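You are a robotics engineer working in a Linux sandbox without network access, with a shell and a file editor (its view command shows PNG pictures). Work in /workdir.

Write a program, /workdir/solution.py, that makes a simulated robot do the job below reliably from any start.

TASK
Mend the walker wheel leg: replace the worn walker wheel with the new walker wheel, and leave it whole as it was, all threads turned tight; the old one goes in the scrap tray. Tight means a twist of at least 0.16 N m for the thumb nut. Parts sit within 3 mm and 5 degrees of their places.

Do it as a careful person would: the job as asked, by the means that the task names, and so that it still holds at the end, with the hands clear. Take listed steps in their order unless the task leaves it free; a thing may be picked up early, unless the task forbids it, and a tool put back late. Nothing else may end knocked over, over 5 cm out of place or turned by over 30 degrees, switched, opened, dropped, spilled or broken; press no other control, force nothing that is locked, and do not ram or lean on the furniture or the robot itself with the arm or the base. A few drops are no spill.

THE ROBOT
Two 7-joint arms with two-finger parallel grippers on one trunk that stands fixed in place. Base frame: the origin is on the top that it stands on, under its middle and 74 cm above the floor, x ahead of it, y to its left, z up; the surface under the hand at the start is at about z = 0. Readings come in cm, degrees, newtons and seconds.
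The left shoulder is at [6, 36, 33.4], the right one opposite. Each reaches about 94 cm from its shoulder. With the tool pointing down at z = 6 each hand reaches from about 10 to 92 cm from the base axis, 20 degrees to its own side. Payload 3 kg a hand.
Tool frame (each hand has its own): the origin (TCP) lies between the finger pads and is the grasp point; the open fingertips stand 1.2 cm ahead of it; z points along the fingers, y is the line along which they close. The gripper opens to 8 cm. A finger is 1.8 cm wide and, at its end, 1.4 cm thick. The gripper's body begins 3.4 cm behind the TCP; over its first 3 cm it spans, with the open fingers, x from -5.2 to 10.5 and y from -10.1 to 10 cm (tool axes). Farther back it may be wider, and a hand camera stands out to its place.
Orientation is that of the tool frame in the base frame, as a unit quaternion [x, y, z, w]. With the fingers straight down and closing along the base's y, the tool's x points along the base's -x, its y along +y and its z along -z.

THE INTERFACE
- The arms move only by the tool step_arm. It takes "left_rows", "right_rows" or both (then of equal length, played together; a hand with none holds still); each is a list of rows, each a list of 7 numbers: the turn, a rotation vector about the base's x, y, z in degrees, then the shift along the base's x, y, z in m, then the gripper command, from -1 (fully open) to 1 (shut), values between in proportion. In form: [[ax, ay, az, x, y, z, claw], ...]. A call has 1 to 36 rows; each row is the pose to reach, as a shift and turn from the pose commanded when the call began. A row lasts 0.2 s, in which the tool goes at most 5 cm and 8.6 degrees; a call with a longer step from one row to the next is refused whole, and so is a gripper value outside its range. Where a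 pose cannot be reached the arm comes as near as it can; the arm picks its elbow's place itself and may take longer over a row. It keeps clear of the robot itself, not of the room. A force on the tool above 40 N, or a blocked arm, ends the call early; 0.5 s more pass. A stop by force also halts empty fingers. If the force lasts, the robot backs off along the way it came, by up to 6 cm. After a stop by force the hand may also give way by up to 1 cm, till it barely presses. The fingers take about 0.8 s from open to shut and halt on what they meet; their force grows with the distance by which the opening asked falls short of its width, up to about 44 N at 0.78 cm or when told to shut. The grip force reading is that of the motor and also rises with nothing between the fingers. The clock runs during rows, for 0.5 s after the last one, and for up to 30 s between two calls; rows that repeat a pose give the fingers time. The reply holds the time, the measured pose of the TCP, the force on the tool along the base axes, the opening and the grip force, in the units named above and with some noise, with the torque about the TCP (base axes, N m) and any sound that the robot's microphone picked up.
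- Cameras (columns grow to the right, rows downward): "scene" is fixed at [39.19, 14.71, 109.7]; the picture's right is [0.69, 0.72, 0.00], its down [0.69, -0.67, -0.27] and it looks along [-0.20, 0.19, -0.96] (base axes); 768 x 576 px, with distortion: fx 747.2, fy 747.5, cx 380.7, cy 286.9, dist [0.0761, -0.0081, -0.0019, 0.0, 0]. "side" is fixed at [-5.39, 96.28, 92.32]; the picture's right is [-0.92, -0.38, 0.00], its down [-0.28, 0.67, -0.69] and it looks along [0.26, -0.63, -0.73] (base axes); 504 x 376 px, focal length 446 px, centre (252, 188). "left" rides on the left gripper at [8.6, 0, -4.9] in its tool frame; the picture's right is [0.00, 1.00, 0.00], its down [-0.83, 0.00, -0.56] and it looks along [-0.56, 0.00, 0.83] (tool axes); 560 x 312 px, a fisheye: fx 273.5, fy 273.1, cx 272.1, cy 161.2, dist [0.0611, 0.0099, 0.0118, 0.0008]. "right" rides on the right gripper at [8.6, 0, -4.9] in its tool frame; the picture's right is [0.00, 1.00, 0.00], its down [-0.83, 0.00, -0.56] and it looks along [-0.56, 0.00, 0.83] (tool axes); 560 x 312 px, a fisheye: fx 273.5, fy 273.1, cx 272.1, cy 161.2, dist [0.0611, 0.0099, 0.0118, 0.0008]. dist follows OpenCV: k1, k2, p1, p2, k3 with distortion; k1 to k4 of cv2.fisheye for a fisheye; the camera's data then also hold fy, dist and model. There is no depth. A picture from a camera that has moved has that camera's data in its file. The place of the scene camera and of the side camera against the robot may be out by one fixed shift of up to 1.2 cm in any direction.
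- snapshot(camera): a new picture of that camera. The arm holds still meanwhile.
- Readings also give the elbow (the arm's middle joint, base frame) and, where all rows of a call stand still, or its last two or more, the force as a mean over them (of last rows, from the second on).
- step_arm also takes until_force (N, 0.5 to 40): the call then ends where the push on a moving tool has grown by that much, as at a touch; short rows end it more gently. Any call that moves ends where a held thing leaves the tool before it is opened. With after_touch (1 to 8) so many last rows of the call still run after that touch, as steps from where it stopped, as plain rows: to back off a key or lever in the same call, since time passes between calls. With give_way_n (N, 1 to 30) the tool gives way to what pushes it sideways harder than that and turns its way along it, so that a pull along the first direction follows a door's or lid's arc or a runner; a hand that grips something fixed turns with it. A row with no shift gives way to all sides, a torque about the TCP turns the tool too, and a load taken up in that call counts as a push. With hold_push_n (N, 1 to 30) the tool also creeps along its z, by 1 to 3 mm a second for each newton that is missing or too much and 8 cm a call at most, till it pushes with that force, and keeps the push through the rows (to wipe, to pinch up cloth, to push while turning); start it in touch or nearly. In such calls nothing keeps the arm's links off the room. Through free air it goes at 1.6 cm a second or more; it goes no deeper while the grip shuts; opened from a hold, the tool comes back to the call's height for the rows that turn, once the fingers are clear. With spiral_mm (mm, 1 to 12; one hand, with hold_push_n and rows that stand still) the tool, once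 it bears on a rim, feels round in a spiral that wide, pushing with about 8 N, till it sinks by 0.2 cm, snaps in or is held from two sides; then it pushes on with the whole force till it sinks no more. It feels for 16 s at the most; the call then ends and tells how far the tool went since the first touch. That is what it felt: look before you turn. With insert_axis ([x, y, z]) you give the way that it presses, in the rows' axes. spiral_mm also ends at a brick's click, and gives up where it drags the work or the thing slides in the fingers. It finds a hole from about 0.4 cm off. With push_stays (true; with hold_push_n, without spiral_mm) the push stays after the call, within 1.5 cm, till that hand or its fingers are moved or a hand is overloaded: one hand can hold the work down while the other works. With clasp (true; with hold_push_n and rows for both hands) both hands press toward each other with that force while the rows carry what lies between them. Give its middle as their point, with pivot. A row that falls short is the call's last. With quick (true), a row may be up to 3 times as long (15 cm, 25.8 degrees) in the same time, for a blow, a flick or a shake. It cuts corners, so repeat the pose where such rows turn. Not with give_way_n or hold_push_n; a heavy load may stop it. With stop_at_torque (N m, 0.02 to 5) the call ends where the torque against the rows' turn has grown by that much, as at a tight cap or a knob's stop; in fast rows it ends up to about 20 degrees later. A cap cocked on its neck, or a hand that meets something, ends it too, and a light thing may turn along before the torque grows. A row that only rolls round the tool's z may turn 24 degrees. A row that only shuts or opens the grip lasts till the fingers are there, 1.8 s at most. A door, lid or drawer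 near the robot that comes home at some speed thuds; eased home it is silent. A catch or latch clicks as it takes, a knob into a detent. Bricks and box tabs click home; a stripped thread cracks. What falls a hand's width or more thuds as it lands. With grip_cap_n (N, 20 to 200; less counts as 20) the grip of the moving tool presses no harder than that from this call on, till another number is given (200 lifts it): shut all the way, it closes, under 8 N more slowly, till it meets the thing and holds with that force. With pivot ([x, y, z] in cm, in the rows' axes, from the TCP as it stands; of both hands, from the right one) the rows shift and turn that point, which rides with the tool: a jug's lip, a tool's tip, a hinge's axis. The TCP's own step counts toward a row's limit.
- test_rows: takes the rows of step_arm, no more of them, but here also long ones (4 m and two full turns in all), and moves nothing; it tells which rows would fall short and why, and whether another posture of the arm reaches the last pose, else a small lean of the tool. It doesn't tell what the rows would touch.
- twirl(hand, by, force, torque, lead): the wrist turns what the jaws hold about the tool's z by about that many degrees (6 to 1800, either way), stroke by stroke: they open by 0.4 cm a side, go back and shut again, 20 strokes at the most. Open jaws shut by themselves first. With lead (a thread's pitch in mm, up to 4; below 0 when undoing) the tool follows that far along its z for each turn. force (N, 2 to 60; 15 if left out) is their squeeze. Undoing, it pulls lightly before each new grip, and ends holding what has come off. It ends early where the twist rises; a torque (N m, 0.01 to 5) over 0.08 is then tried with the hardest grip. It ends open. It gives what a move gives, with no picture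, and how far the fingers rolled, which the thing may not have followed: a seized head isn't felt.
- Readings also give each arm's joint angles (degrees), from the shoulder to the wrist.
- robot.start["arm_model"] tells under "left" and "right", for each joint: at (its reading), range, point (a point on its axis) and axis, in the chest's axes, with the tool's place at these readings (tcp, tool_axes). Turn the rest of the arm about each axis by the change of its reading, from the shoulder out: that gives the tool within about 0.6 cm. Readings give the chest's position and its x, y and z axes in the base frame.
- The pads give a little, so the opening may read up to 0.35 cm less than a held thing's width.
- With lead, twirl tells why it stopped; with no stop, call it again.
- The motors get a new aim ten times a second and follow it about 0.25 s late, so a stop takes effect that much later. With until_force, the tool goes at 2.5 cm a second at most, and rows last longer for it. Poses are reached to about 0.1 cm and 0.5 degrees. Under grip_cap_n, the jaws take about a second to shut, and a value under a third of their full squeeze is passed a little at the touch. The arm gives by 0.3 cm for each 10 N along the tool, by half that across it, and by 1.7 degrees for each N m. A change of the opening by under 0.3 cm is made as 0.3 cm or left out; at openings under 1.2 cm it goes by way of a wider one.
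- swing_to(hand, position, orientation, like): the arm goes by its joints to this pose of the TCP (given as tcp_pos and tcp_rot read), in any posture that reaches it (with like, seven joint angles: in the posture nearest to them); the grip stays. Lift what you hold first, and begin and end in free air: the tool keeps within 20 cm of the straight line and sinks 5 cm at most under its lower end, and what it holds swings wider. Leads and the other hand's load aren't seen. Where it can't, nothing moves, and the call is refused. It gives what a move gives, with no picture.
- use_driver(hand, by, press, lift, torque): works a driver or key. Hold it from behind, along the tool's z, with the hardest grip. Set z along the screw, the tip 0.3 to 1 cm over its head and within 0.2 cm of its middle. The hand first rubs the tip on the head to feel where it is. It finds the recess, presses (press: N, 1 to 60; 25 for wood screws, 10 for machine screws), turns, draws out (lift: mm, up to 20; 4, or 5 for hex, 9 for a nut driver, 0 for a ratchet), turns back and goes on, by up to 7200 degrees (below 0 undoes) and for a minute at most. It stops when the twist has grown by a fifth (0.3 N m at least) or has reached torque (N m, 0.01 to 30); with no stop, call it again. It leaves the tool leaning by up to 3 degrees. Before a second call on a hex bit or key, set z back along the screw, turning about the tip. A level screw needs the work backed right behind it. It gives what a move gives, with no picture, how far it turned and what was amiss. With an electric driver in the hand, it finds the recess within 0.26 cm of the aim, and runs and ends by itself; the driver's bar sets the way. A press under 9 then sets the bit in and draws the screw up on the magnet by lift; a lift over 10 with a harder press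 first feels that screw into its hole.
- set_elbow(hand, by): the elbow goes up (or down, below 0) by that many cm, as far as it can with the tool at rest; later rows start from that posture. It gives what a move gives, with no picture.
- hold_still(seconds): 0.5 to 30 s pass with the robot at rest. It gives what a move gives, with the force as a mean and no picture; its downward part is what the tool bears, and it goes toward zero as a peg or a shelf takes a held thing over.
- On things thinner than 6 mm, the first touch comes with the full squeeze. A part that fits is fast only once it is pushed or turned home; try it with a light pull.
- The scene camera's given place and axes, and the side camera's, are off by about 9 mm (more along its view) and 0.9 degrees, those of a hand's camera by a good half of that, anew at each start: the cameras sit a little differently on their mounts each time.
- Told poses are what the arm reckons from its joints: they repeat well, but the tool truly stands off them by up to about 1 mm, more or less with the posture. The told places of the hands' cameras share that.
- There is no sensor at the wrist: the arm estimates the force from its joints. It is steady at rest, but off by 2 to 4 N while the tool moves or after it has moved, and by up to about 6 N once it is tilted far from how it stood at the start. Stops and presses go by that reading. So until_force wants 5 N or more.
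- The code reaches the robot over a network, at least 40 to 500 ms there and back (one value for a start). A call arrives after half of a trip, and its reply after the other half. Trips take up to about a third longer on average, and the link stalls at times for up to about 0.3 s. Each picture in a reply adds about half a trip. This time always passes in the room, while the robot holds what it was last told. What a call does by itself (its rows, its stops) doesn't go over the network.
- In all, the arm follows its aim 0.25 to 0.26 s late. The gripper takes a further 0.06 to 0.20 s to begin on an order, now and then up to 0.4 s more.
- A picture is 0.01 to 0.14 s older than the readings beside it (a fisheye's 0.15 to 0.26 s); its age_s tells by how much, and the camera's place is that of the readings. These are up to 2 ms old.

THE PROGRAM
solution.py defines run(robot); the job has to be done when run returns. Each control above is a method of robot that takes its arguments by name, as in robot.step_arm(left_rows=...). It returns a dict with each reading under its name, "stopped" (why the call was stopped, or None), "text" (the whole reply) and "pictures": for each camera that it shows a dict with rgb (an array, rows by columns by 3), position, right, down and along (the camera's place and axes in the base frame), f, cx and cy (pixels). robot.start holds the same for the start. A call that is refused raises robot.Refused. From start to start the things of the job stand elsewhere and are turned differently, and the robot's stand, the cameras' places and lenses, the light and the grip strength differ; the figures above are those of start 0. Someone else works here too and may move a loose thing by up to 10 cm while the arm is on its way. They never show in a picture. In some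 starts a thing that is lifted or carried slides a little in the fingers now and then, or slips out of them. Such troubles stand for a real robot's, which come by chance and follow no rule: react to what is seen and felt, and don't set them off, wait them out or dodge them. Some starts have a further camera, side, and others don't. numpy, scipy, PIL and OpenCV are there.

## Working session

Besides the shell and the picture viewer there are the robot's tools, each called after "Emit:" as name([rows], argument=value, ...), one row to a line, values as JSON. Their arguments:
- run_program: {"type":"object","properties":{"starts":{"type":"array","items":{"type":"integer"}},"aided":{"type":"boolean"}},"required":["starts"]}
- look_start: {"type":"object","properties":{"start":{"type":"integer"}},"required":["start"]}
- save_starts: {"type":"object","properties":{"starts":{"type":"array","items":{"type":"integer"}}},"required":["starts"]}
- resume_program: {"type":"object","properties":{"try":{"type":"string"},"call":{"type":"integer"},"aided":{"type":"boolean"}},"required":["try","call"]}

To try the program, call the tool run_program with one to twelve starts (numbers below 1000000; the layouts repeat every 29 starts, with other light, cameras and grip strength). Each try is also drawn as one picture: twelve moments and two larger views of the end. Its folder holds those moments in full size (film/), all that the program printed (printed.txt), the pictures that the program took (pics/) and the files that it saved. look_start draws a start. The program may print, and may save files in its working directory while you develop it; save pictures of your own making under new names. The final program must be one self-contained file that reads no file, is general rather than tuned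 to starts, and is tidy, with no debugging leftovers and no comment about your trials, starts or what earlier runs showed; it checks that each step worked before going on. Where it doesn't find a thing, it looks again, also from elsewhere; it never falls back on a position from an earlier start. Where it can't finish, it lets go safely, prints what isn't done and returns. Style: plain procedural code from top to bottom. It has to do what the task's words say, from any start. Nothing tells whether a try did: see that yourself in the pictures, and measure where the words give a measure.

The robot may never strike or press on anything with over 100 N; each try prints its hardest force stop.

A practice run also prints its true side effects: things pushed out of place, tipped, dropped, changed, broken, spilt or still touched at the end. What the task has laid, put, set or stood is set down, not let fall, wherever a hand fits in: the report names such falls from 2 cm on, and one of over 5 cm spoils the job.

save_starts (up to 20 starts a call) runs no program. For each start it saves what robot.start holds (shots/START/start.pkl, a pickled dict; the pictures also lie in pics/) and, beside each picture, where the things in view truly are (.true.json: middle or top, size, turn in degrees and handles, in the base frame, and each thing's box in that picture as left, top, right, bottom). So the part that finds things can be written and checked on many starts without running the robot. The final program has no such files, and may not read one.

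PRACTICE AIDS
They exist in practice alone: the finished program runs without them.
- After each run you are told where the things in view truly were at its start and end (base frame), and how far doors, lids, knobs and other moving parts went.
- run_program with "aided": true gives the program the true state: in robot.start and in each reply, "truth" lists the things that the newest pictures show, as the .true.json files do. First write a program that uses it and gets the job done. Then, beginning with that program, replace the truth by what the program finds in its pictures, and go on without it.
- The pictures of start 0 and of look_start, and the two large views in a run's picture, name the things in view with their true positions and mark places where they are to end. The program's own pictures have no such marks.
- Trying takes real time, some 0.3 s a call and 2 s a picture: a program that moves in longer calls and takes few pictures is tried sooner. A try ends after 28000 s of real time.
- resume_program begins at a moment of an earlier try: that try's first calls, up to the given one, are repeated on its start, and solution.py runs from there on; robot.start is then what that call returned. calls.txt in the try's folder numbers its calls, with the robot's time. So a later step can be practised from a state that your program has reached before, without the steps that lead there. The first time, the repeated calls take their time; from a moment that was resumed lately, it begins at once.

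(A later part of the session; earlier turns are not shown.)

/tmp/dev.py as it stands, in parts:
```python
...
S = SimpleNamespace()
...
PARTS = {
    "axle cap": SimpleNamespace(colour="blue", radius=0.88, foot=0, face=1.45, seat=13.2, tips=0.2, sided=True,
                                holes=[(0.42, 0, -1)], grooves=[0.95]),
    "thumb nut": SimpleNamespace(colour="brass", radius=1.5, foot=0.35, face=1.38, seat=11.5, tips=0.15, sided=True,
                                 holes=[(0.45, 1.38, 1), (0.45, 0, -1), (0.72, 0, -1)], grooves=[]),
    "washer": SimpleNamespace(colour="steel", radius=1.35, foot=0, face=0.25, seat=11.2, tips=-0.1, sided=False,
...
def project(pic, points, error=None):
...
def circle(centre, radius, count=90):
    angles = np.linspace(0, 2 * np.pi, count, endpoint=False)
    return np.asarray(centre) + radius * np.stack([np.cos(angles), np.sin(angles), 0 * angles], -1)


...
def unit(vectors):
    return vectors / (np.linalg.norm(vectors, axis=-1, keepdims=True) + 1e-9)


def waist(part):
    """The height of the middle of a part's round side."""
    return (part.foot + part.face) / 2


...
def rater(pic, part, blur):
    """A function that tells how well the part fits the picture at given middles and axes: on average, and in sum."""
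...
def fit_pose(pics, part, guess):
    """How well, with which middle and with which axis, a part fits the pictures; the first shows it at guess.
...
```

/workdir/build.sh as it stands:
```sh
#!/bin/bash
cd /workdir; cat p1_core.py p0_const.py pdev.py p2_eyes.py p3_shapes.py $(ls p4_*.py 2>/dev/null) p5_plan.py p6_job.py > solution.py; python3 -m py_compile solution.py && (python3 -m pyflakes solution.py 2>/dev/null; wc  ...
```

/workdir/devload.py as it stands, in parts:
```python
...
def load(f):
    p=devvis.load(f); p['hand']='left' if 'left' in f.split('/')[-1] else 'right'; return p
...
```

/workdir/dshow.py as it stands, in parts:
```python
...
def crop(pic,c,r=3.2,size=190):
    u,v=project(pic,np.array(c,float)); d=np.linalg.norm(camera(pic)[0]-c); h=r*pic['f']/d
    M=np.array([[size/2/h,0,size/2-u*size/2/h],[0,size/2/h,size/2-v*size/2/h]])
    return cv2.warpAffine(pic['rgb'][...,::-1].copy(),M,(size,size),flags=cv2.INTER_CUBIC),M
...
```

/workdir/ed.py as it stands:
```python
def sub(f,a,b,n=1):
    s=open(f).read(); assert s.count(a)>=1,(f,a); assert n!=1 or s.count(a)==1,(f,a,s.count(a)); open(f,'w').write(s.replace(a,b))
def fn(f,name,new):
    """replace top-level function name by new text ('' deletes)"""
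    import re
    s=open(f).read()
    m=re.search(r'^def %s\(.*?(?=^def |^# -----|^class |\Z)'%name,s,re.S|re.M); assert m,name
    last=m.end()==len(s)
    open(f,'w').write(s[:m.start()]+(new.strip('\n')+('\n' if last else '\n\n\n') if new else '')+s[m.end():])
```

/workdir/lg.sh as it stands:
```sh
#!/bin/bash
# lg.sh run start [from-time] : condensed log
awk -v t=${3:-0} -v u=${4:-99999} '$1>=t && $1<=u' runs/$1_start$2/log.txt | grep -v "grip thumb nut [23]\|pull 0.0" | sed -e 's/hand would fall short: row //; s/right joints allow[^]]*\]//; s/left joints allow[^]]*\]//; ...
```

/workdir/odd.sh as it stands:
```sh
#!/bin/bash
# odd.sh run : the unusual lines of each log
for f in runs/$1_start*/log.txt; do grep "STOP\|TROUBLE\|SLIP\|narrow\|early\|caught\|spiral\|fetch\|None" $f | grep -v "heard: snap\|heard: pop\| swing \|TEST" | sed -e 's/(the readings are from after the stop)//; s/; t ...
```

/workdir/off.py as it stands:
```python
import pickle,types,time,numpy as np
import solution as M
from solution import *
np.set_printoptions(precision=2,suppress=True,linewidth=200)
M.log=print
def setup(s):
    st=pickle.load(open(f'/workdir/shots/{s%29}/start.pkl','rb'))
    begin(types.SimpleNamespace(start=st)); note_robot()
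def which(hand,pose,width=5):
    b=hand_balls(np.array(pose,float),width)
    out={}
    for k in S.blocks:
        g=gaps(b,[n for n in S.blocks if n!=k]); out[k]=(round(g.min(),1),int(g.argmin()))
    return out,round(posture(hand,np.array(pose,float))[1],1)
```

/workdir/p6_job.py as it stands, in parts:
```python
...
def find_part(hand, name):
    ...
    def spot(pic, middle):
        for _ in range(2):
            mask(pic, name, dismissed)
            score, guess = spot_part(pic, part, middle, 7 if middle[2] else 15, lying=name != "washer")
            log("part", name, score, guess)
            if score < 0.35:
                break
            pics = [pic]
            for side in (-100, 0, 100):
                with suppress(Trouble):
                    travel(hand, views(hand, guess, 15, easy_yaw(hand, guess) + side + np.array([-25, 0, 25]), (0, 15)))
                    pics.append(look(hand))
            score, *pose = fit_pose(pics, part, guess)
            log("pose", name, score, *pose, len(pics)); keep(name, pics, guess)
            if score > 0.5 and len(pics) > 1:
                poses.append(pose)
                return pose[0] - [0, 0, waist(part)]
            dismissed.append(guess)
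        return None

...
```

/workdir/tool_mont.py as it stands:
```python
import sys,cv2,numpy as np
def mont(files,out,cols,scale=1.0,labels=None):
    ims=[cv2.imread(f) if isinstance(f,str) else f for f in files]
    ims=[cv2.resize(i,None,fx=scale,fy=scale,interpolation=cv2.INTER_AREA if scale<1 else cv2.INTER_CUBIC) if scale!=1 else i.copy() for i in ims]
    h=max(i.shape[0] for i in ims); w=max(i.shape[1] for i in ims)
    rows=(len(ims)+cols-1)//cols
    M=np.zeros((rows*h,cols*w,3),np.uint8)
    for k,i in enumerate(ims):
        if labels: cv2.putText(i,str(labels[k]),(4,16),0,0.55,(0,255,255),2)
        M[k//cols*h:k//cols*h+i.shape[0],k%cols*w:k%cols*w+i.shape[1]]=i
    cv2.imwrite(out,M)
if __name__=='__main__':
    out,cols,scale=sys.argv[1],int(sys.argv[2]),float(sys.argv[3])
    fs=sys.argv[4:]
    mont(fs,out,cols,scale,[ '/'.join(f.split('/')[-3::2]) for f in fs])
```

```bash
cd /workdir; W=190 ./odd.sh 048; echo; W=170 ./lg.sh 048 186 | grep -v TEST | sed -n 1,90p
```

```text
186  214 STOP stopped in row 8 (right hand): the force on the tool passed its limit at 42 N [, 'stops so far: 1, the hardest at 42 N'] [36.39 3.92 14.11] 1.54
186  214 SLIP washer [36.39 3.92 14.11]
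186  465 STOP stopped in row 4 (right hand): the held thing left the tool [, 'stops so far: 1, the hardest at 42 N'] [ 39.93 -14. 7.21] 0.0
186  465 SLIP thumb nut [ 39.93 -14. 7.21]
186  508 fetch thumb nut [ 36.54 -18.49 1.59 59.8 -32. ] 0.0 [ 36.54 -18.5 1.54]
186  545 search thumb nut [ 33.97 -15.98 0. ] None
186  571 search thumb nut [ 33.97 -15.98 0. ] None
186  614 search thumb nut [35.93 4.02 8.65] None
186  665 search thumb nut [ 48.97 -15.98 0. ] None
186  709 search thumb nut [38.61 -1.71 0. ] None
186  745 fetch thumb nut [ 34.11 -16.47 1.96 128.38 -16. ] 0.0 [ 34.1 -16.5 1.98]
192  286 STOP stopped in row 5 (right hand): the held thing left the tool [] [35.98 14.06 13.61] 0.74
192  286 SLIP worn wheel [35.98 14.06 13.61]
192  401 fetch spacer [ 28.42 7.5 1.55 212.73 47. ] 0.0 [28.4 7.5 1.55]
193  391 STOP out of reach ["right hand out of reach, approached as far as the arm can: row 3 (row 3: the arm would meet the robot's body; short by 0.9 cm and 0.0 degrees)", ] [14.62 -3.68 4.14]
193  392 STOP out of reach ["right hand out of reach, approached as far as the arm can: row 1 (row 1: the arm would meet the robot's body; short by 1.1 cm and 0.0 degrees)", ] [14.62 -3.68 4.13]
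193  393 STOP out of reach ["right hand out of reach, approached as far as the arm can: row 1 (row 1: the arm would meet the robot's body; short by 1.1 cm and 0.0 degrees)", ] [14.62 -3.68 4.13]
193  394 STOP out of reach ["right hand out of reach, approached as far as the arm can: row 1 (row 1: the arm would meet the robot's body; short by 1.1 cm and 0.0 degrees)", ] [14.62 -3.68 4.13]
193  395 STOP out of reach ["right hand out of reach, approached as far as the arm can: row 1 (row 1: the arm would meet the robot's body; short by 1.1 cm and 0.0 degrees)", ] [14.62 -3.68 4.13]
193  396 STOP out of reach ["right hand out of reach, approached as far as the arm can: row 2 (row 2: the arm would meet the robot's body; short by 0.5 cm and 0.0 degrees)", ] [14.62 -3.68 4.13]
194  438 STOP out of reach ["right hand out of reach, approached as far as the arm can: row 3 (row 3: the arm would meet the robot's body; short by 2.1 cm and 0.0 degrees)", ] [11.98 9.84 5.16] 

 15 survey 0.92 [35.25 3.25 8.65] 0.41 [35.25 3.25 90.64] 0.63 [55.05 21.23 86.39]
 31 mount right [-0.11 0.34 0.3 -0.29 1.02 0.74 35.93 4.02] 0.19 [0.87 0.8 0.82 0.84 0.87]
 31 wheel new wheel 0.24 [34.93 16.02 2.25]
 31 wheel new wheel 0.9 [ 23.13 -17.38 2.25]
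 31 wheel new wheel 0.38 [ 23.33 -17.38 2.25]
 31 tray 0.91 [ 56.69 -13.34 -2.75]
 42 grip axle cap 1.73 [35.99 3.99 14.58]
 44 STOP None ["", 'heard: pop'] [35.93 4. 16.61] 1.73
 59 parked axle cap [19.91 0.06 1.44] [54.26 -0.15] 7 0
 177 pull 0.44
 199 parked thumb nut [ 39.91 -13.98 1.27] [-27.54 -0.05] 7 0
 212 grip washer 2.66 [35.97 4. 12.32]
 214 STOP stopped in row 8 (right hand): the force on the tool passed its limit at 42 N ; ["", 'stops so far: 1, the hardest at 42 N'] [36.39 3.92 14.11] 1.54
 214 SLIP washer [36.39 3.92 14.11]
 223 grip washer 2.69 [35.92 4.04 12.29]
 241 parked washer [11.94 10.05 1.23] [232.67 0. ] 7 0
 256 grip spacer 1.89 [36. 4.01 11.29]
 276 parked spacer [15.95 6.02 1.5 ] [166.67 0.11] 7 0
 282 tray 0.98 [ 56.37 -13.34 -3.75]
 282 search tray [ 56.69 -13.34 0. ] [ 56.37 -13.34 -3.75]
 289 swing [ 24.7 -31.8 0.7 142.5 0.2 69.2 -0.2] None
 296 wheel worn wheel 0.93 [35.93 4.02 8.65]
 296 fit worn wheel [35.96 3.99 8.65 0.31 0.02] right [35.93 4.02 19.15 88.2 34. ] [35.93 4.02 10.15 88.2 34. ]
 307 grip worn wheel 2.94 [35.94 3.98 10.15]
 319 held wheel 0.56 [-0.05 0.01 -0.12 -0.83 -0.37]
 327 laid [ 56.42 -13.39 0.37] [ 56.37 -13.34 0.4 ]
 330 wheel worn wheel 0.95 [ 56.37 -13.34 2.65]
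 330 in tray [ 56.37 -13.34 0.4 ] [ 56.37 -13.34 -3.75]
 339 wheel new wheel 0.51 [ 23.13 -17.38 2.25]
 339 fit new wheel [ 23.2 -17.35 2.25 -0.28 0.41] right [ 31.13 -17.38 12.75 42.37 34. ] [ 23.13 -17.38 3.75 42.37 34. ]
 344 grip new wheel 2.91 [ 23.17 -17.36 3.78]
 351 held wheel 0.55 [-0.05 0.06 -0.03 -0.01 0. ]
 361 seat [35.96 4.01 6.39]
 365 mounted [35.95 3.98 8.65 -0.16 0.18]
 369 part spacer 0.7 [15.86 6.11 0.7 ]
 369 fit spacer [15.9 6.07 0. 0. 0. ] 0.72 0.08 [ 15.96 6.02 1.2 -13.33 0. ]
 378 ref spacer 1.5 [ 0.11 -0.04 -0.15] 0.63 [0.02 1.5 1.65]
 379 grip spacer 1.89 [15.89 6.11 1.5 ]
 387 held [2.45 0.89 0. ] 0.84
 396 helix [-0.14 -0.17 -3.3 ] [ 1.1 -1.5 0.7]
 402 down spacer 9.79
 410 part washer 0.76 [11.93 10.15 0.12]
 410 fit washer [11.92 10.13 0. 0. 0. ] 0.58 0.07 [11.94 10.06 1.2 -7.34 0. ]
 420 ref washer 1.21 [-0.07 0.02 -0.03] 0.69 [0.05 1.21 1.24]
 422 grip washer 2.59 [11.88 10.07 1.21]
 430 held [-0.52 0.65 0. ] 0.83
 439 helix [ 0.16 -0.24 -4.8 ] [-0.3 -0.2 2.1]
 444 down washer 11.19
 452 part thumb nut 0.76 [ 39.99 -14.01 0.86]
 452 fit thumb nut [ 39.94 -13.97 0. 0. 0. ] 0.75 0.05 [ 39.9 -14. 1.2 -27.03 0. ]
 462 ref thumb nut 1.3 [ 0.06 -0.03 -0.1 ] 0.79 [-0.02 1.3 1.4 ]
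 465 STOP stopped in row 4 (right hand): the held thing left the tool; ["", 'stops so far: 1, the hardest at 42 N'] [ 39.93 -14. 7.21] 0.0
 465 SLIP thumb nut [ 39.93 -14. 7.21]
 470 part thumb nut 0.94 [ 36.65 -18.39 0.86]
 486 pose thumb nut 0.84 [ 36.54 -18.49 0.47] [-0.02 -0.09 -1. ] 4
 486 search thumb nut [ 39.93 -14. 0. ] [ 36.54 -18.49 -0.39]
 508 fetch thumb nut [ 36.54 -18.49 1.59 59.8 -32. ] 0.0 [ 36.54 -18.5 1.54]
 527 parked thumb nut [ 33.98 -15.98 1.93] [125.35 40.79] 5.5 -32
 531 part thumb nut 0.54 [ 34.21 -16.69 0.86]
 545 pose thumb nut 0.5 [ 34.15 -16.42 1.35] [ 0.58 -0.81 -0.02] 4
 545 part thumb nut 0.32 [48.34 -9.71 0.86]
 545 search thumb nut [ 33.97 -15.98 0. ] None
 558 part thumb nut 0.35 [ 34.23 -16.2 0.86]
 571 pose thumb nut 0.48 [ 33.94 -16.26 1.41] [ 0.57 -0.79 -0.21] 4
 571 part thumb nut 0.26 [ 48.06 -10. 0.86]
 571 search thumb nut [ 33.97 -15.98 0. ] None
 580 part thumb nut 0.53 [39.53 6.03 9.52]
 595 pose thumb nut 0.28 [39.93 5.93 10.91] [0.82 0.52 0.22] 4
 595 part thumb nut 0.48 [38.58 4.13 9.52]
 614 pose thumb nut 0.33 [38.75 4.16 9.21] [ 0.02 -1. 0.05] 4
 614 search thumb nut [35.93 4.02 8.65] None
 622 part thumb nut 0.48 [ 51.57 -14.97 0.86]
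 640 pose thumb nut 0.25 [ 52.23 -15.43 3.45] [0.83 0.16 0.54] 4
 640 part thumb nut 0.46 [ 54.42 -17.98 0.86]
 665 pose thumb nut 0.27 [ 54.27 -18.23 2.17] [-0.36 -0.86 0.35] 4
 665 search thumb nut [ 48.97 -15.98 0. ] None
 678 part thumb nut 0.67 [35.22 2.53 0.86]
 692 pose thumb nut 0.25 [35.11 3.01 3.66] [ 0.96 -0.28 -0.06] 4
 692 part thumb nut 0.57 [48.73 2.05 0.86]
 709 pose thumb nut 0.38 [49.03 1.89 0.47] [0.16 0.98 0.14] 3
 709 search thumb nut [38.61 -1.71 0. ] None
 716 part thumb nut 0.41 [ 34.5 -16.76 0.86]
 730 pose thumb nut 0.52 [ 34.11 -16.47 1.56] [ 0.62 -0.78 0.02] 4
 730 search thumb nut [21.83 -7.16 0. ] [ 34.11 -16.47 0.7 ]
 745 fetch thumb nut [ 34.11 -16.47 1.96 128.38 -16. ] 0.0 [ 34.1 -16.5 1.98]
 766 parked thumb nut [ 35.92 -14.04 1.5 ] [-38.68 45.01] 5.5 0
 769 part thumb nut 0.91 [ 36.02 -14.1 0.86]
 781 pose thumb nut 0.86 [ 36.06 -14.12 0.81] [-0.03 0.01 1. ] 4
 781 search thumb nut [ 35.93 -14.03 0. ] [ 36.06 -14.12 -0.05]
 788 part thumb nut 0.88 [ 36.05 -14.13 0.86]
```

```bash
cd /workdir && W=170 ./lg.sh 048 192 225 470 | grep -v TEST; echo; W=150 ./lg.sh 048 193 200 460 | cut -c1-150; echo;  W=150 ./lg.sh 048 194 400 480
```

```text
 230 parked washer [14.03 14.03 1.22] [95.88 0. ] 7 0
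 242 grip spacer 1.85 [36.03 14.05 11.27]
 261 parked spacer [20.05 2.06 1.45] [39.41 0.12] 7 0
 267 tray 0.98 [45.55 -7.74 29. ]
 267 search tray [45.55 -7.9 0. ] [45.55 -7.74 29. ]
 274 wheel worn wheel 0.93 [36.03 14.06 8.65]
 274 fit worn wheel [36.06 14.05 8.65 0.44 0.06] right [36.03 14.06 19.15 84.04 34. ] [36.03 14.06 10.15 84.04 34. ]
 284 grip worn wheel 2.94 [36.06 14.04 10.1 ]
 286 STOP stopped in row 5 (right hand): the held thing left the tool; [""] [35.98 14.06 13.61] 0.74
 286 SLIP worn wheel [35.98 14.06 13.61]
 292 tray 0.98 [45.55 -7.74 28. ]
 292 search tray [45.55 -7.74 0. ] [45.55 -7.74 28. ]
 295 wheel worn wheel 0.93 [36.18 14.06 8.65]
 295 search worn wheel [35.98 14.06 0. ] [36.18 14.06 6.4 ]
 300 wheel worn wheel 0.92 [36.18 14.06 8.65]
 300 fit worn wheel [36.08 14.1 8.68 0.28 0.07] right [36.18 14.06 19.15 83.92 34. ] [36.18 14.06 10.15 83.92 34. ]
 309 grip worn wheel 2.94 [36.03 14.07 10.2 ]
 317 held wheel 0.57 [ 0.02 0.03 -0.09 0.56 -0.31]
 325 laid [45.51 -7.74 0.36] [45.55 -7.74 0.4 ]
 328 wheel worn wheel 0.93 [45.55 -7.74 2.65]
 328 in tray [45.55 -7.74 0.4 ] [45.55 -7.74 29. ]
 335 wheel new wheel 0.47 [ 22.43 -17.94 2.25]
 335 fit new wheel [ 22.5 -17.97 2.25 -0.35 -0.29] right [ 30.63 -18.14 12.75 52.04 34. ] [ 22.63 -18.14 3.75 52.04 34. ]
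 341 grip new wheel 2.75 [ 22.47 -17.97 3.72]
 349 held wheel 0.57 [-0.06 -0.06 0.02 0.18 -0.41]
 361 seat [36.07 14.05 6.78]
 365 mounted [36.09 14.07 8.67 -0.28 -0.07]
 369 part spacer 0.0 [20.06 2.11 0. ]
 372 part spacer 0.79 [28.47 7.51 0.7 ]
 384 pose spacer 0.88 [28.42 7.5 0.6 ] [0. 0.02 1. ] 4
 384 search spacer [20.06 2.11 0. ] [28.42 7.5 -0.1 ]
 401 fetch spacer [ 28.42 7.5 1.55 212.73 47. ] 0.0 [28.4 7.5 1.55]
 403 grip spacer 1.9 [28.4 7.5 1.56]
 420 parked spacer [20.01 1.99 1.66] [219.63 41.63] 5.5 0
 426 swing [ 40.5 -31.9 3.7 142.6 2.4 69.2 -2. ] None
 431 part spacer 0.87 [19.93 1.89 0.7 ]
 442 pose spacer 0.91 [19.94 1.91 0.67] [0.04 0.06 1. ] 4
 442 search spacer [20.02 1.98 0. ] [19.94 1.91 -0.03]
 454 part spacer 0.9 [19.99 1.96 0.7 ]
 454 fit spacer [19.94 1.98 0. 0. 0. ] 0.94 0.07 [19.94 1.91 1.2 39.81 0. ]
 462 ref spacer 1.54 [ 0.01 0.05 -0.14] 0.65 [-0.03 1.54 1.68]
 464 grip spacer 1.9 [19.94 2.02 1.54]

 204 grip washer 2.66 [36.05 -6. 12.27]
 223 parked washer [18.11 -8.03 1.34] [51.66 0. ] 5.5 0
 236 grip spacer 1.91 [36.01 -6.05 11.3 ]
 257 parked spacer [14.06 -4.04 1.49] [136.21 -0.3 ] 5.5 0
 263 tray 0.98 [ 49.09 -29.16 63.75]
 263 search tray [ 49.09 -29. 0. ] [ 49.09 -29.16 63.75]
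 270 wheel worn wheel 0.93 [36.05 -6.04 8.65]
 270 fit worn wheel [36.08 -6.11 8.67 -0.17 0.28] right [36.05 -6.04 19.15 99.91 34. ] [36.05 -6.04 10.15 99.91 34. ]
 277 grip worn wheel 2.9 [36.11 -6.06 10.16]
 288 held wheel 0.57 [ 0.09 -0.12 -0.02 0.57 -0.1 ]
 296 laid [ 49.09 -29.11 0.39] [ 49.09 -29.16 0.4 ]
 299 wheel worn wheel 0.95 [ 49.09 -29.16 2.65]
 299 in tray [ 49.09 -29.16 0.4 ] [ 49.09 -29.16 63.75]
 332 mount left [ -0.2 -0.35 0.85 -0.37 -0.1 0.14 49.1 -29.09] 0.22 [0.97 0.98 0.96 0.94 0.97]
 342 wheel new wheel 0.51 [ 20.85 -25.84 2.25]
 342 fit new wheel [ 20.89 -25.85 2.2 1.08 1.93] left [ 28.85 -25.84 12.75 -21.48 34. ] [ 20.85 -25.84 3.75 -21.48 34. ]
 348 grip new wheel 2.75 [ 20.89 -25.89 3.79]
 354 held wheel 0.56 [-0.04 0. -0.06 0.19 -0.29]
 369 seat [36.05 -6.04 6.37]
 373 mounted [36.03 -6.08 8.66 0.07 -0.14]
 388 part spacer 0.91 [14.1 -4.08 0.7 ]
 388 fit spacer [14.07 -4.09 0. 0. 0. ] 0.92 0.05 [14.05 -4.04 1.2 30.83 0. ]
 391 STOP out of reach ["right hand out of reach, approached as far as the arm can: row 3 (row 3: the robot's body; 0.9 cm and 0.0 d)", ""] [14.62 -3.
 392 STOP out of reach ["right hand out of reach, approached as far as the arm can: row 1 (row 1: the robot's body; 1.1 cm and 0.0 d)", ""] [14.62 -3.
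 393 STOP out of reach ["right hand out of reach, approached as far as the arm can: row 1 (row 1: the robot's body; 1.1 cm and 0.0 d)", ""] [14.62 -3.
 394 STOP out of reach ["right hand out of reach, approached as far as the arm can: row 1 (row 1: the robot's body; 1.1 cm and 0.0 d)", ""] [14.62 -3.
 395 STOP out of reach ["right hand out of reach, approached as far as the arm can: row 1 (row 1: the robot's body; 1.1 cm and 0.0 d)", ""] [14.62 -3.
 396 STOP out of reach ["right hand out of reach, approached as far as the arm can: row 2 (row 2: the robot's body; 0.5 cm and 0.0 d)", ""] [14.62 -3.
 405 swing [ 40.5 -31.9 4. 142.7 2. 69. -1.8] None
 410 part spacer 0.92 [14.01 -3.99 0.7 ]
 421 pose spacer 0.9 [14.07 -4.07 0.65] [-0.01 0.08 1. ] 4
 421 search spacer [14.07 -4.09 0. ] [14.07 -4.07 -0.05]
 430 part spacer 0.92 [14.04 -4. 0.7 ]
 430 fit spacer [14.05 -4.02 0. 0. 0. ] 0.84 0.05 [ 14.07 -4.07 1.2 195.8 0. ]
 438 ref spacer 1.53 [-0.23 -0.05 -0.19] 0.56 [-0.03 1.53 1.72]
 440 grip spacer 1.82 [14.03 -4.05 1.53]
 448 held [ 1.87 -0.72 0. ] 0.55
 455 helix [ 0.02 -0.04 -4.1 ] [-1.3 0.4 1. ]

 405 held [-0.33 0.56 0. ] 0.7
 413 helix [ 0.39 -0.45 -4.1 ] [1.3 0.8 2.8]
 418 down washer 11.22
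 426 part thumb nut 0.72 [12.02 9.86 0.86]
 426 fit thumb nut [12.02 9.83 0. 0. 0. ] 0.68 0.03 [12.01 9.85 1.2 -7.46 0. ]
 436 ref thumb nut 1.45 [ 0.08 0. -0.07] 0.57 [0.09 1.45 1.52]
 438 STOP out of reach ["right hand out of reach, approached as far as the arm can: row 3 (row 3: the robot's body; 2.1 cm and 0.0 d)", ""] [11.98 9.8
 445 held [2.6 0.64 0. ] 0.27
 454 helix [ 0.5 -0.14 -4. ] [ 1.4 -0.2 0.8]
 457 down thumb nut 12.13
```

```bash
cd /workdir && cat devlib.py | head -40; cat dshow.py | head -50; python3 - <<'E'
import pickle, numpy as np
k=pickle.load(open('/workdir/runs/048_start186/drops.pkl','rb'))
for e in k: print(e[0], len(e[2]), e[4])
E
```

```text
import numpy as np, time, pickle
from scipy.spatial.transform import Rotation as Rot
np.set_printoptions(precision=2,suppress=True,linewidth=160)
DOWN=Rot.from_quat([0,1,0,0])
def Y(a=0,t=0): return Rot.from_euler('z',a,degrees=True)*Rot.from_euler('y',t,degrees=True)*DOWN
def claw_of(w): return float(np.clip(1-w/4,-1,1))
SKIP=('stops so far','clock','left_','right_','chest','left joints','right joints')
class S: pass
def init(robot):
    S.robot=robot; S.r=robot.start; S.claw={h:claw_of(S.r[h+'_gripper_width']) for h in('left','right')}; S.t0=time.time()
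def pose(h): return np.array(S.r[h+'_tcp_pos']), Rot.from_quat(S.r[h+'_tcp_rot'])
def show(h,tag=''):
    r=S.r
    p,R=pose(h)
    print(tag,'t',r['clock'],'real %.0f'%(time.time()-S.t0),p,'rot',(R*DOWN.inv()).as_euler('ZYX',degrees=True),'F',r[h+'_contact_force'],'w',r[h+'_gripper_width'],r[h+'_grip_force'],'q',np.round(r[h+'_joint angles']).astype(int).tolist(),(r['stopped'] or '')[:200].replace('stopped in ',''))
    for l in r['text'].split('\n'):
        if not l.startswith(SKIP) and not l.startswith('stopped in'): print('      |',l)
def go(h,p=None,R=None,w=None,step=4,hold=0,tag='go',d=None,**kw):
    p0,R0=pose(h)
    if w is not None: S.claw[h]=claw_of(w)
    if d is None: d=np.zeros(3) if p is None else np.array(p)-p0
    d=np.array(d,float)
    rv=np.zeros(3) if R is None else (R*R0.inv()).as_rotvec(degrees=True)
    q7=S.r[h+'_joint angles'][6]; sg=1 if h=='left' else -1
    if not -209<q7+sg*rv[2]<119 and abs(rv[2])>30:
        a=np.linalg.norm(rv); rv=rv/a*(a-360)
    n=int(max(1,np.ceil(max(np.linalg.norm(d)/step,np.linalg.norm(rv)/8))))
    rows=[[*(rv*(i/n)),*(d*(i/n)/100),S.claw[h]] for i in range(1,n+1)]
    rows+=[rows[-1]]*hold
    rows=[[float(x) for x in r] for r in rows]
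    S.r=S.robot.step_arm(**{h+'_rows':rows},**kw)
    show(h,tag)
def call(name,h,**kw):
    S.r=getattr(S.robot,name)(hand=h,**kw); show(h,name)
def snap(c,names=()):
    r=S.robot.snapshot(camera=c)
    print('snap',c)
    for t in r.get('truth',[]):
        if any(n in t['name'] for n in names): print('      T',t['name'],t.get('centre'),t.get('yaw'),t.get('tilt'),t.get('foot_top_z'))
    return r
import pickle,sys,glob,numpy as np,cv2
from off import *
from tool_mont import mont
def items(files):
    for f in files:
        for name,t,pics,mount,*_ in pickle.load(open(f,'rb')):
            S.mount={'right':mount}
            yield name,t,pics
def crop(pic,c,r=3.2,size=190):
    u,v=project(pic,np.array(c,float)); d=np.linalg.norm(camera(pic)[0]-c); h=r*pic['f']/d
    M=np.array([[size/2/h,0,size/2-u*size/2/h],[0,size/2/h,size/2-v*size/2/h]])
    return cv2.warpAffine(pic['rgb'][...,::-1].copy(),M,(size,size),flags=cv2.INTER_CUBIC),M
if __name__=='__main__':
    ims=[];lab=[]
    for name,t,pics in items(sys.argv[1:]):
        row=[crop(p,t['centre'])[0] for p in pics[:6]]
        lab+=[f"{t['tilt']}"]+['']*5
        ims+=row+[row[0]*0]*(6-len(row))
    mont(ims,'m.png',6,1.0,lab)
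thumb nut 4 [ 36.65383964 -18.38517221   0.865     ]
thumb nut 4 [ 34.20895719 -16.69347764   0.865     ]
thumb nut 4 [ 34.22911723 -16.19773019   0.865     ]
thumb nut 4 [39.52726068  6.03292857  9.515     ]
thumb nut 4 [38.57809498  4.13459716  9.515     ]
thumb nut 4 [ 51.5667278  -14.96856299   0.865     ]
thumb nut 4 [ 54.42025123 -17.9806155    0.865     ]
thumb nut 4 [35.2156005   2.53039317  0.865     ]
thumb nut 3 [48.73449605  2.05325568  0.865     ]
thumb nut 4 [ 34.50410376 -16.75656492   0.865     ]
thumb nut 4 [ 36.01652006 -14.10228541   0.865     ]
```

```bash
cd /workdir && cat off.py; cat > t30.py <<'E'
import pickle
from dshow import *
k=pickle.load(open('runs/048_start186/drops.pkl','rb'))
ims=[];lab=[]
part=PARTS['thumb nut']
for i in (1,2,9):
    name,t,pics,mount,guess=k[i]; S.mount={'right':mount}
    sc,mid,ax=fit_pose(pics,part,guess)
    per=[rater(p,part,1)[0](mid[None],ax[None])[0,0] for p in pics]
    print(sc,mid,ax,np.round(per,2))
    for p in pics:
        im,M=crop(p,mid,3.2,280)
        e1=unit(np.cross(ax,[0,0,1.])); e2=np.cross(ax,e1)
        for r,z in ((part.radius,part.face),(part.radius,part.foot),(0.45,1.38),(0.72,0)):
            pts=mid+circle([0,0,z-waist(part)],r,24)@np.array([e1,e2,ax])
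            for u in project(p,pts): cv2.circle(im,tuple(np.int32(M@np.r_[u,1])),1,(255,0,0),-1)
        ims.append(im); lab.append('')
mont(ims,'m.png',4,1.0,lab)
E
python3 t30.py
```

```text
import pickle,types,time,numpy as np
import solution as M
from solution import *
np.set_printoptions(precision=2,suppress=True,linewidth=200)
M.log=print
def setup(s):
    st=pickle.load(open(f'/workdir/shots/{s%29}/start.pkl','rb'))
    begin(types.SimpleNamespace(start=st)); note_robot()
def which(hand,pose,width=5):
    b=hand_balls(np.array(pose,float),width)
    out={}
    for k in S.blocks:
        g=gaps(b,[n for n in S.blocks if n!=k]); out[k]=(round(g.min(),1),int(g.argmin()))
    return out,round(posture(hand,np.array(pose,float))[1],1)
0.46307555473244083 [ 33.94 -16.18   1.41] [ 0.6  -0.76 -0.26] [0.48 0.52 0.4  0.44]
0.43600747692765907 [ 33.94 -16.27   1.34] [ 0.58 -0.79 -0.21] [0.31 0.44 0.4  0.59]
0.5161837955875527 [ 34.11 -16.47   1.56] [ 0.62 -0.78  0.02] [0.41 0.51 0.59 0.55]
```

View /workdir/m.png

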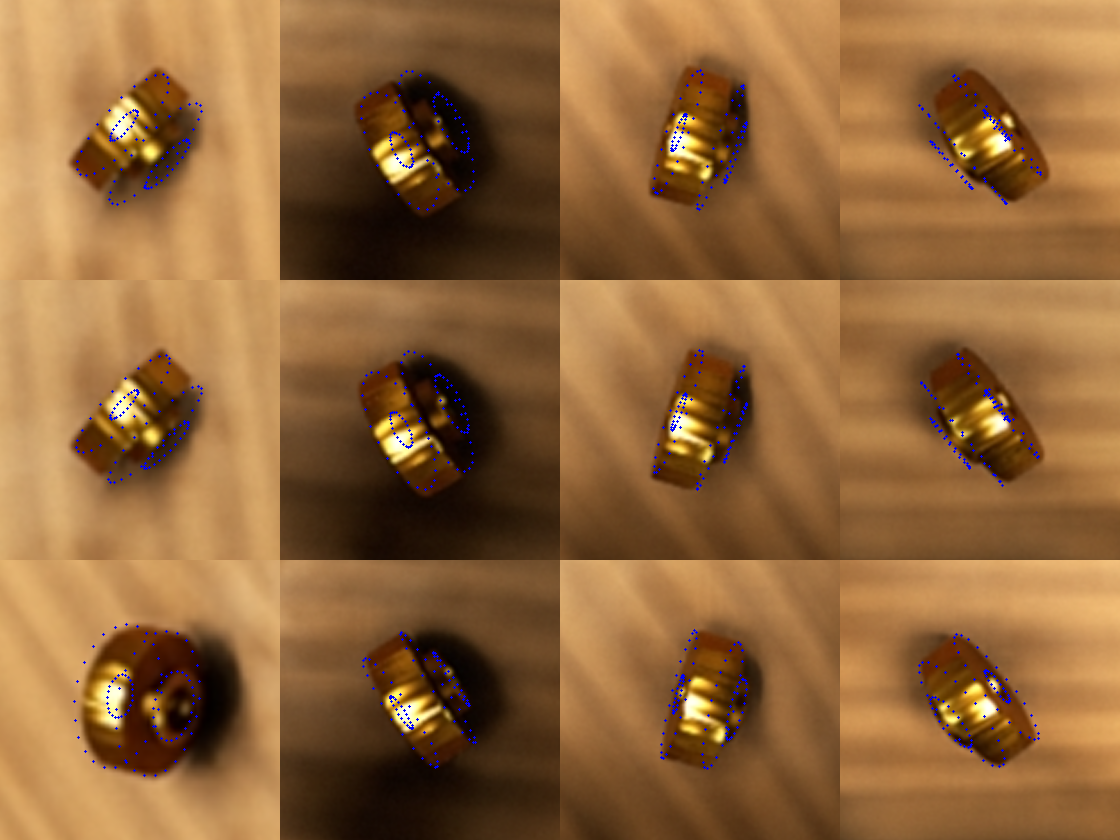

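```bash
cd /workdir && python3 - <<'E'
from ed import *
sub('p6_job.py','''            if score > 0.5 and len(pics) > 1:
''','''            expected = np.linalg.norm(guess[:2] - S.place[name][:2]) < 3
            if score > (0.42 if expected else 0.5) and len(pics) > 1:
''')
E
./build.sh; grep -h " pose thumb" runs/0[34]*/log.txt | awk '$5>0.38 && $5<0.6' | cut -c1-100
```

```text
1632 solution.py
 556 pose thumb nut 0.41 [34.39  7.    8.03] [-0.99  0.16  0.04] 4
 650 pose thumb nut 0.55 [ 58.47 -19.69   1.51] [ 0.3   0.95 -0.02] 4
 512 pose thumb nut 0.57 [24.43 -0.27  1.56] [ 0.54 -0.84  0.03] 4
 434 pose thumb nut 0.4 [54.89 18.65  2.45] [-0.05  0.99  0.1 ] 2
 558 pose thumb nut 0.41 [25.9  29.41  0.23] [ 1.   -0.03 -0.03] 4
 802 pose thumb nut 0.44 [ 12.18 -10.15   0.38] [ 0.99 -0.05 -0.1 ] 3
 835 pose thumb nut 0.48 [ 11.88 -16.7    1.4 ] [ 0.99 -0.06 -0.1 ] 3
 545 pose thumb nut 0.5 [ 34.15 -16.42   1.35] [ 0.58 -0.81 -0.02] 4
 571 pose thumb nut 0.48 [ 33.94 -16.26   1.41] [ 0.57 -0.79 -0.21] 4
 730 pose thumb nut 0.52 [ 34.11 -16.47   1.56] [ 0.62 -0.78  0.02] 4
```

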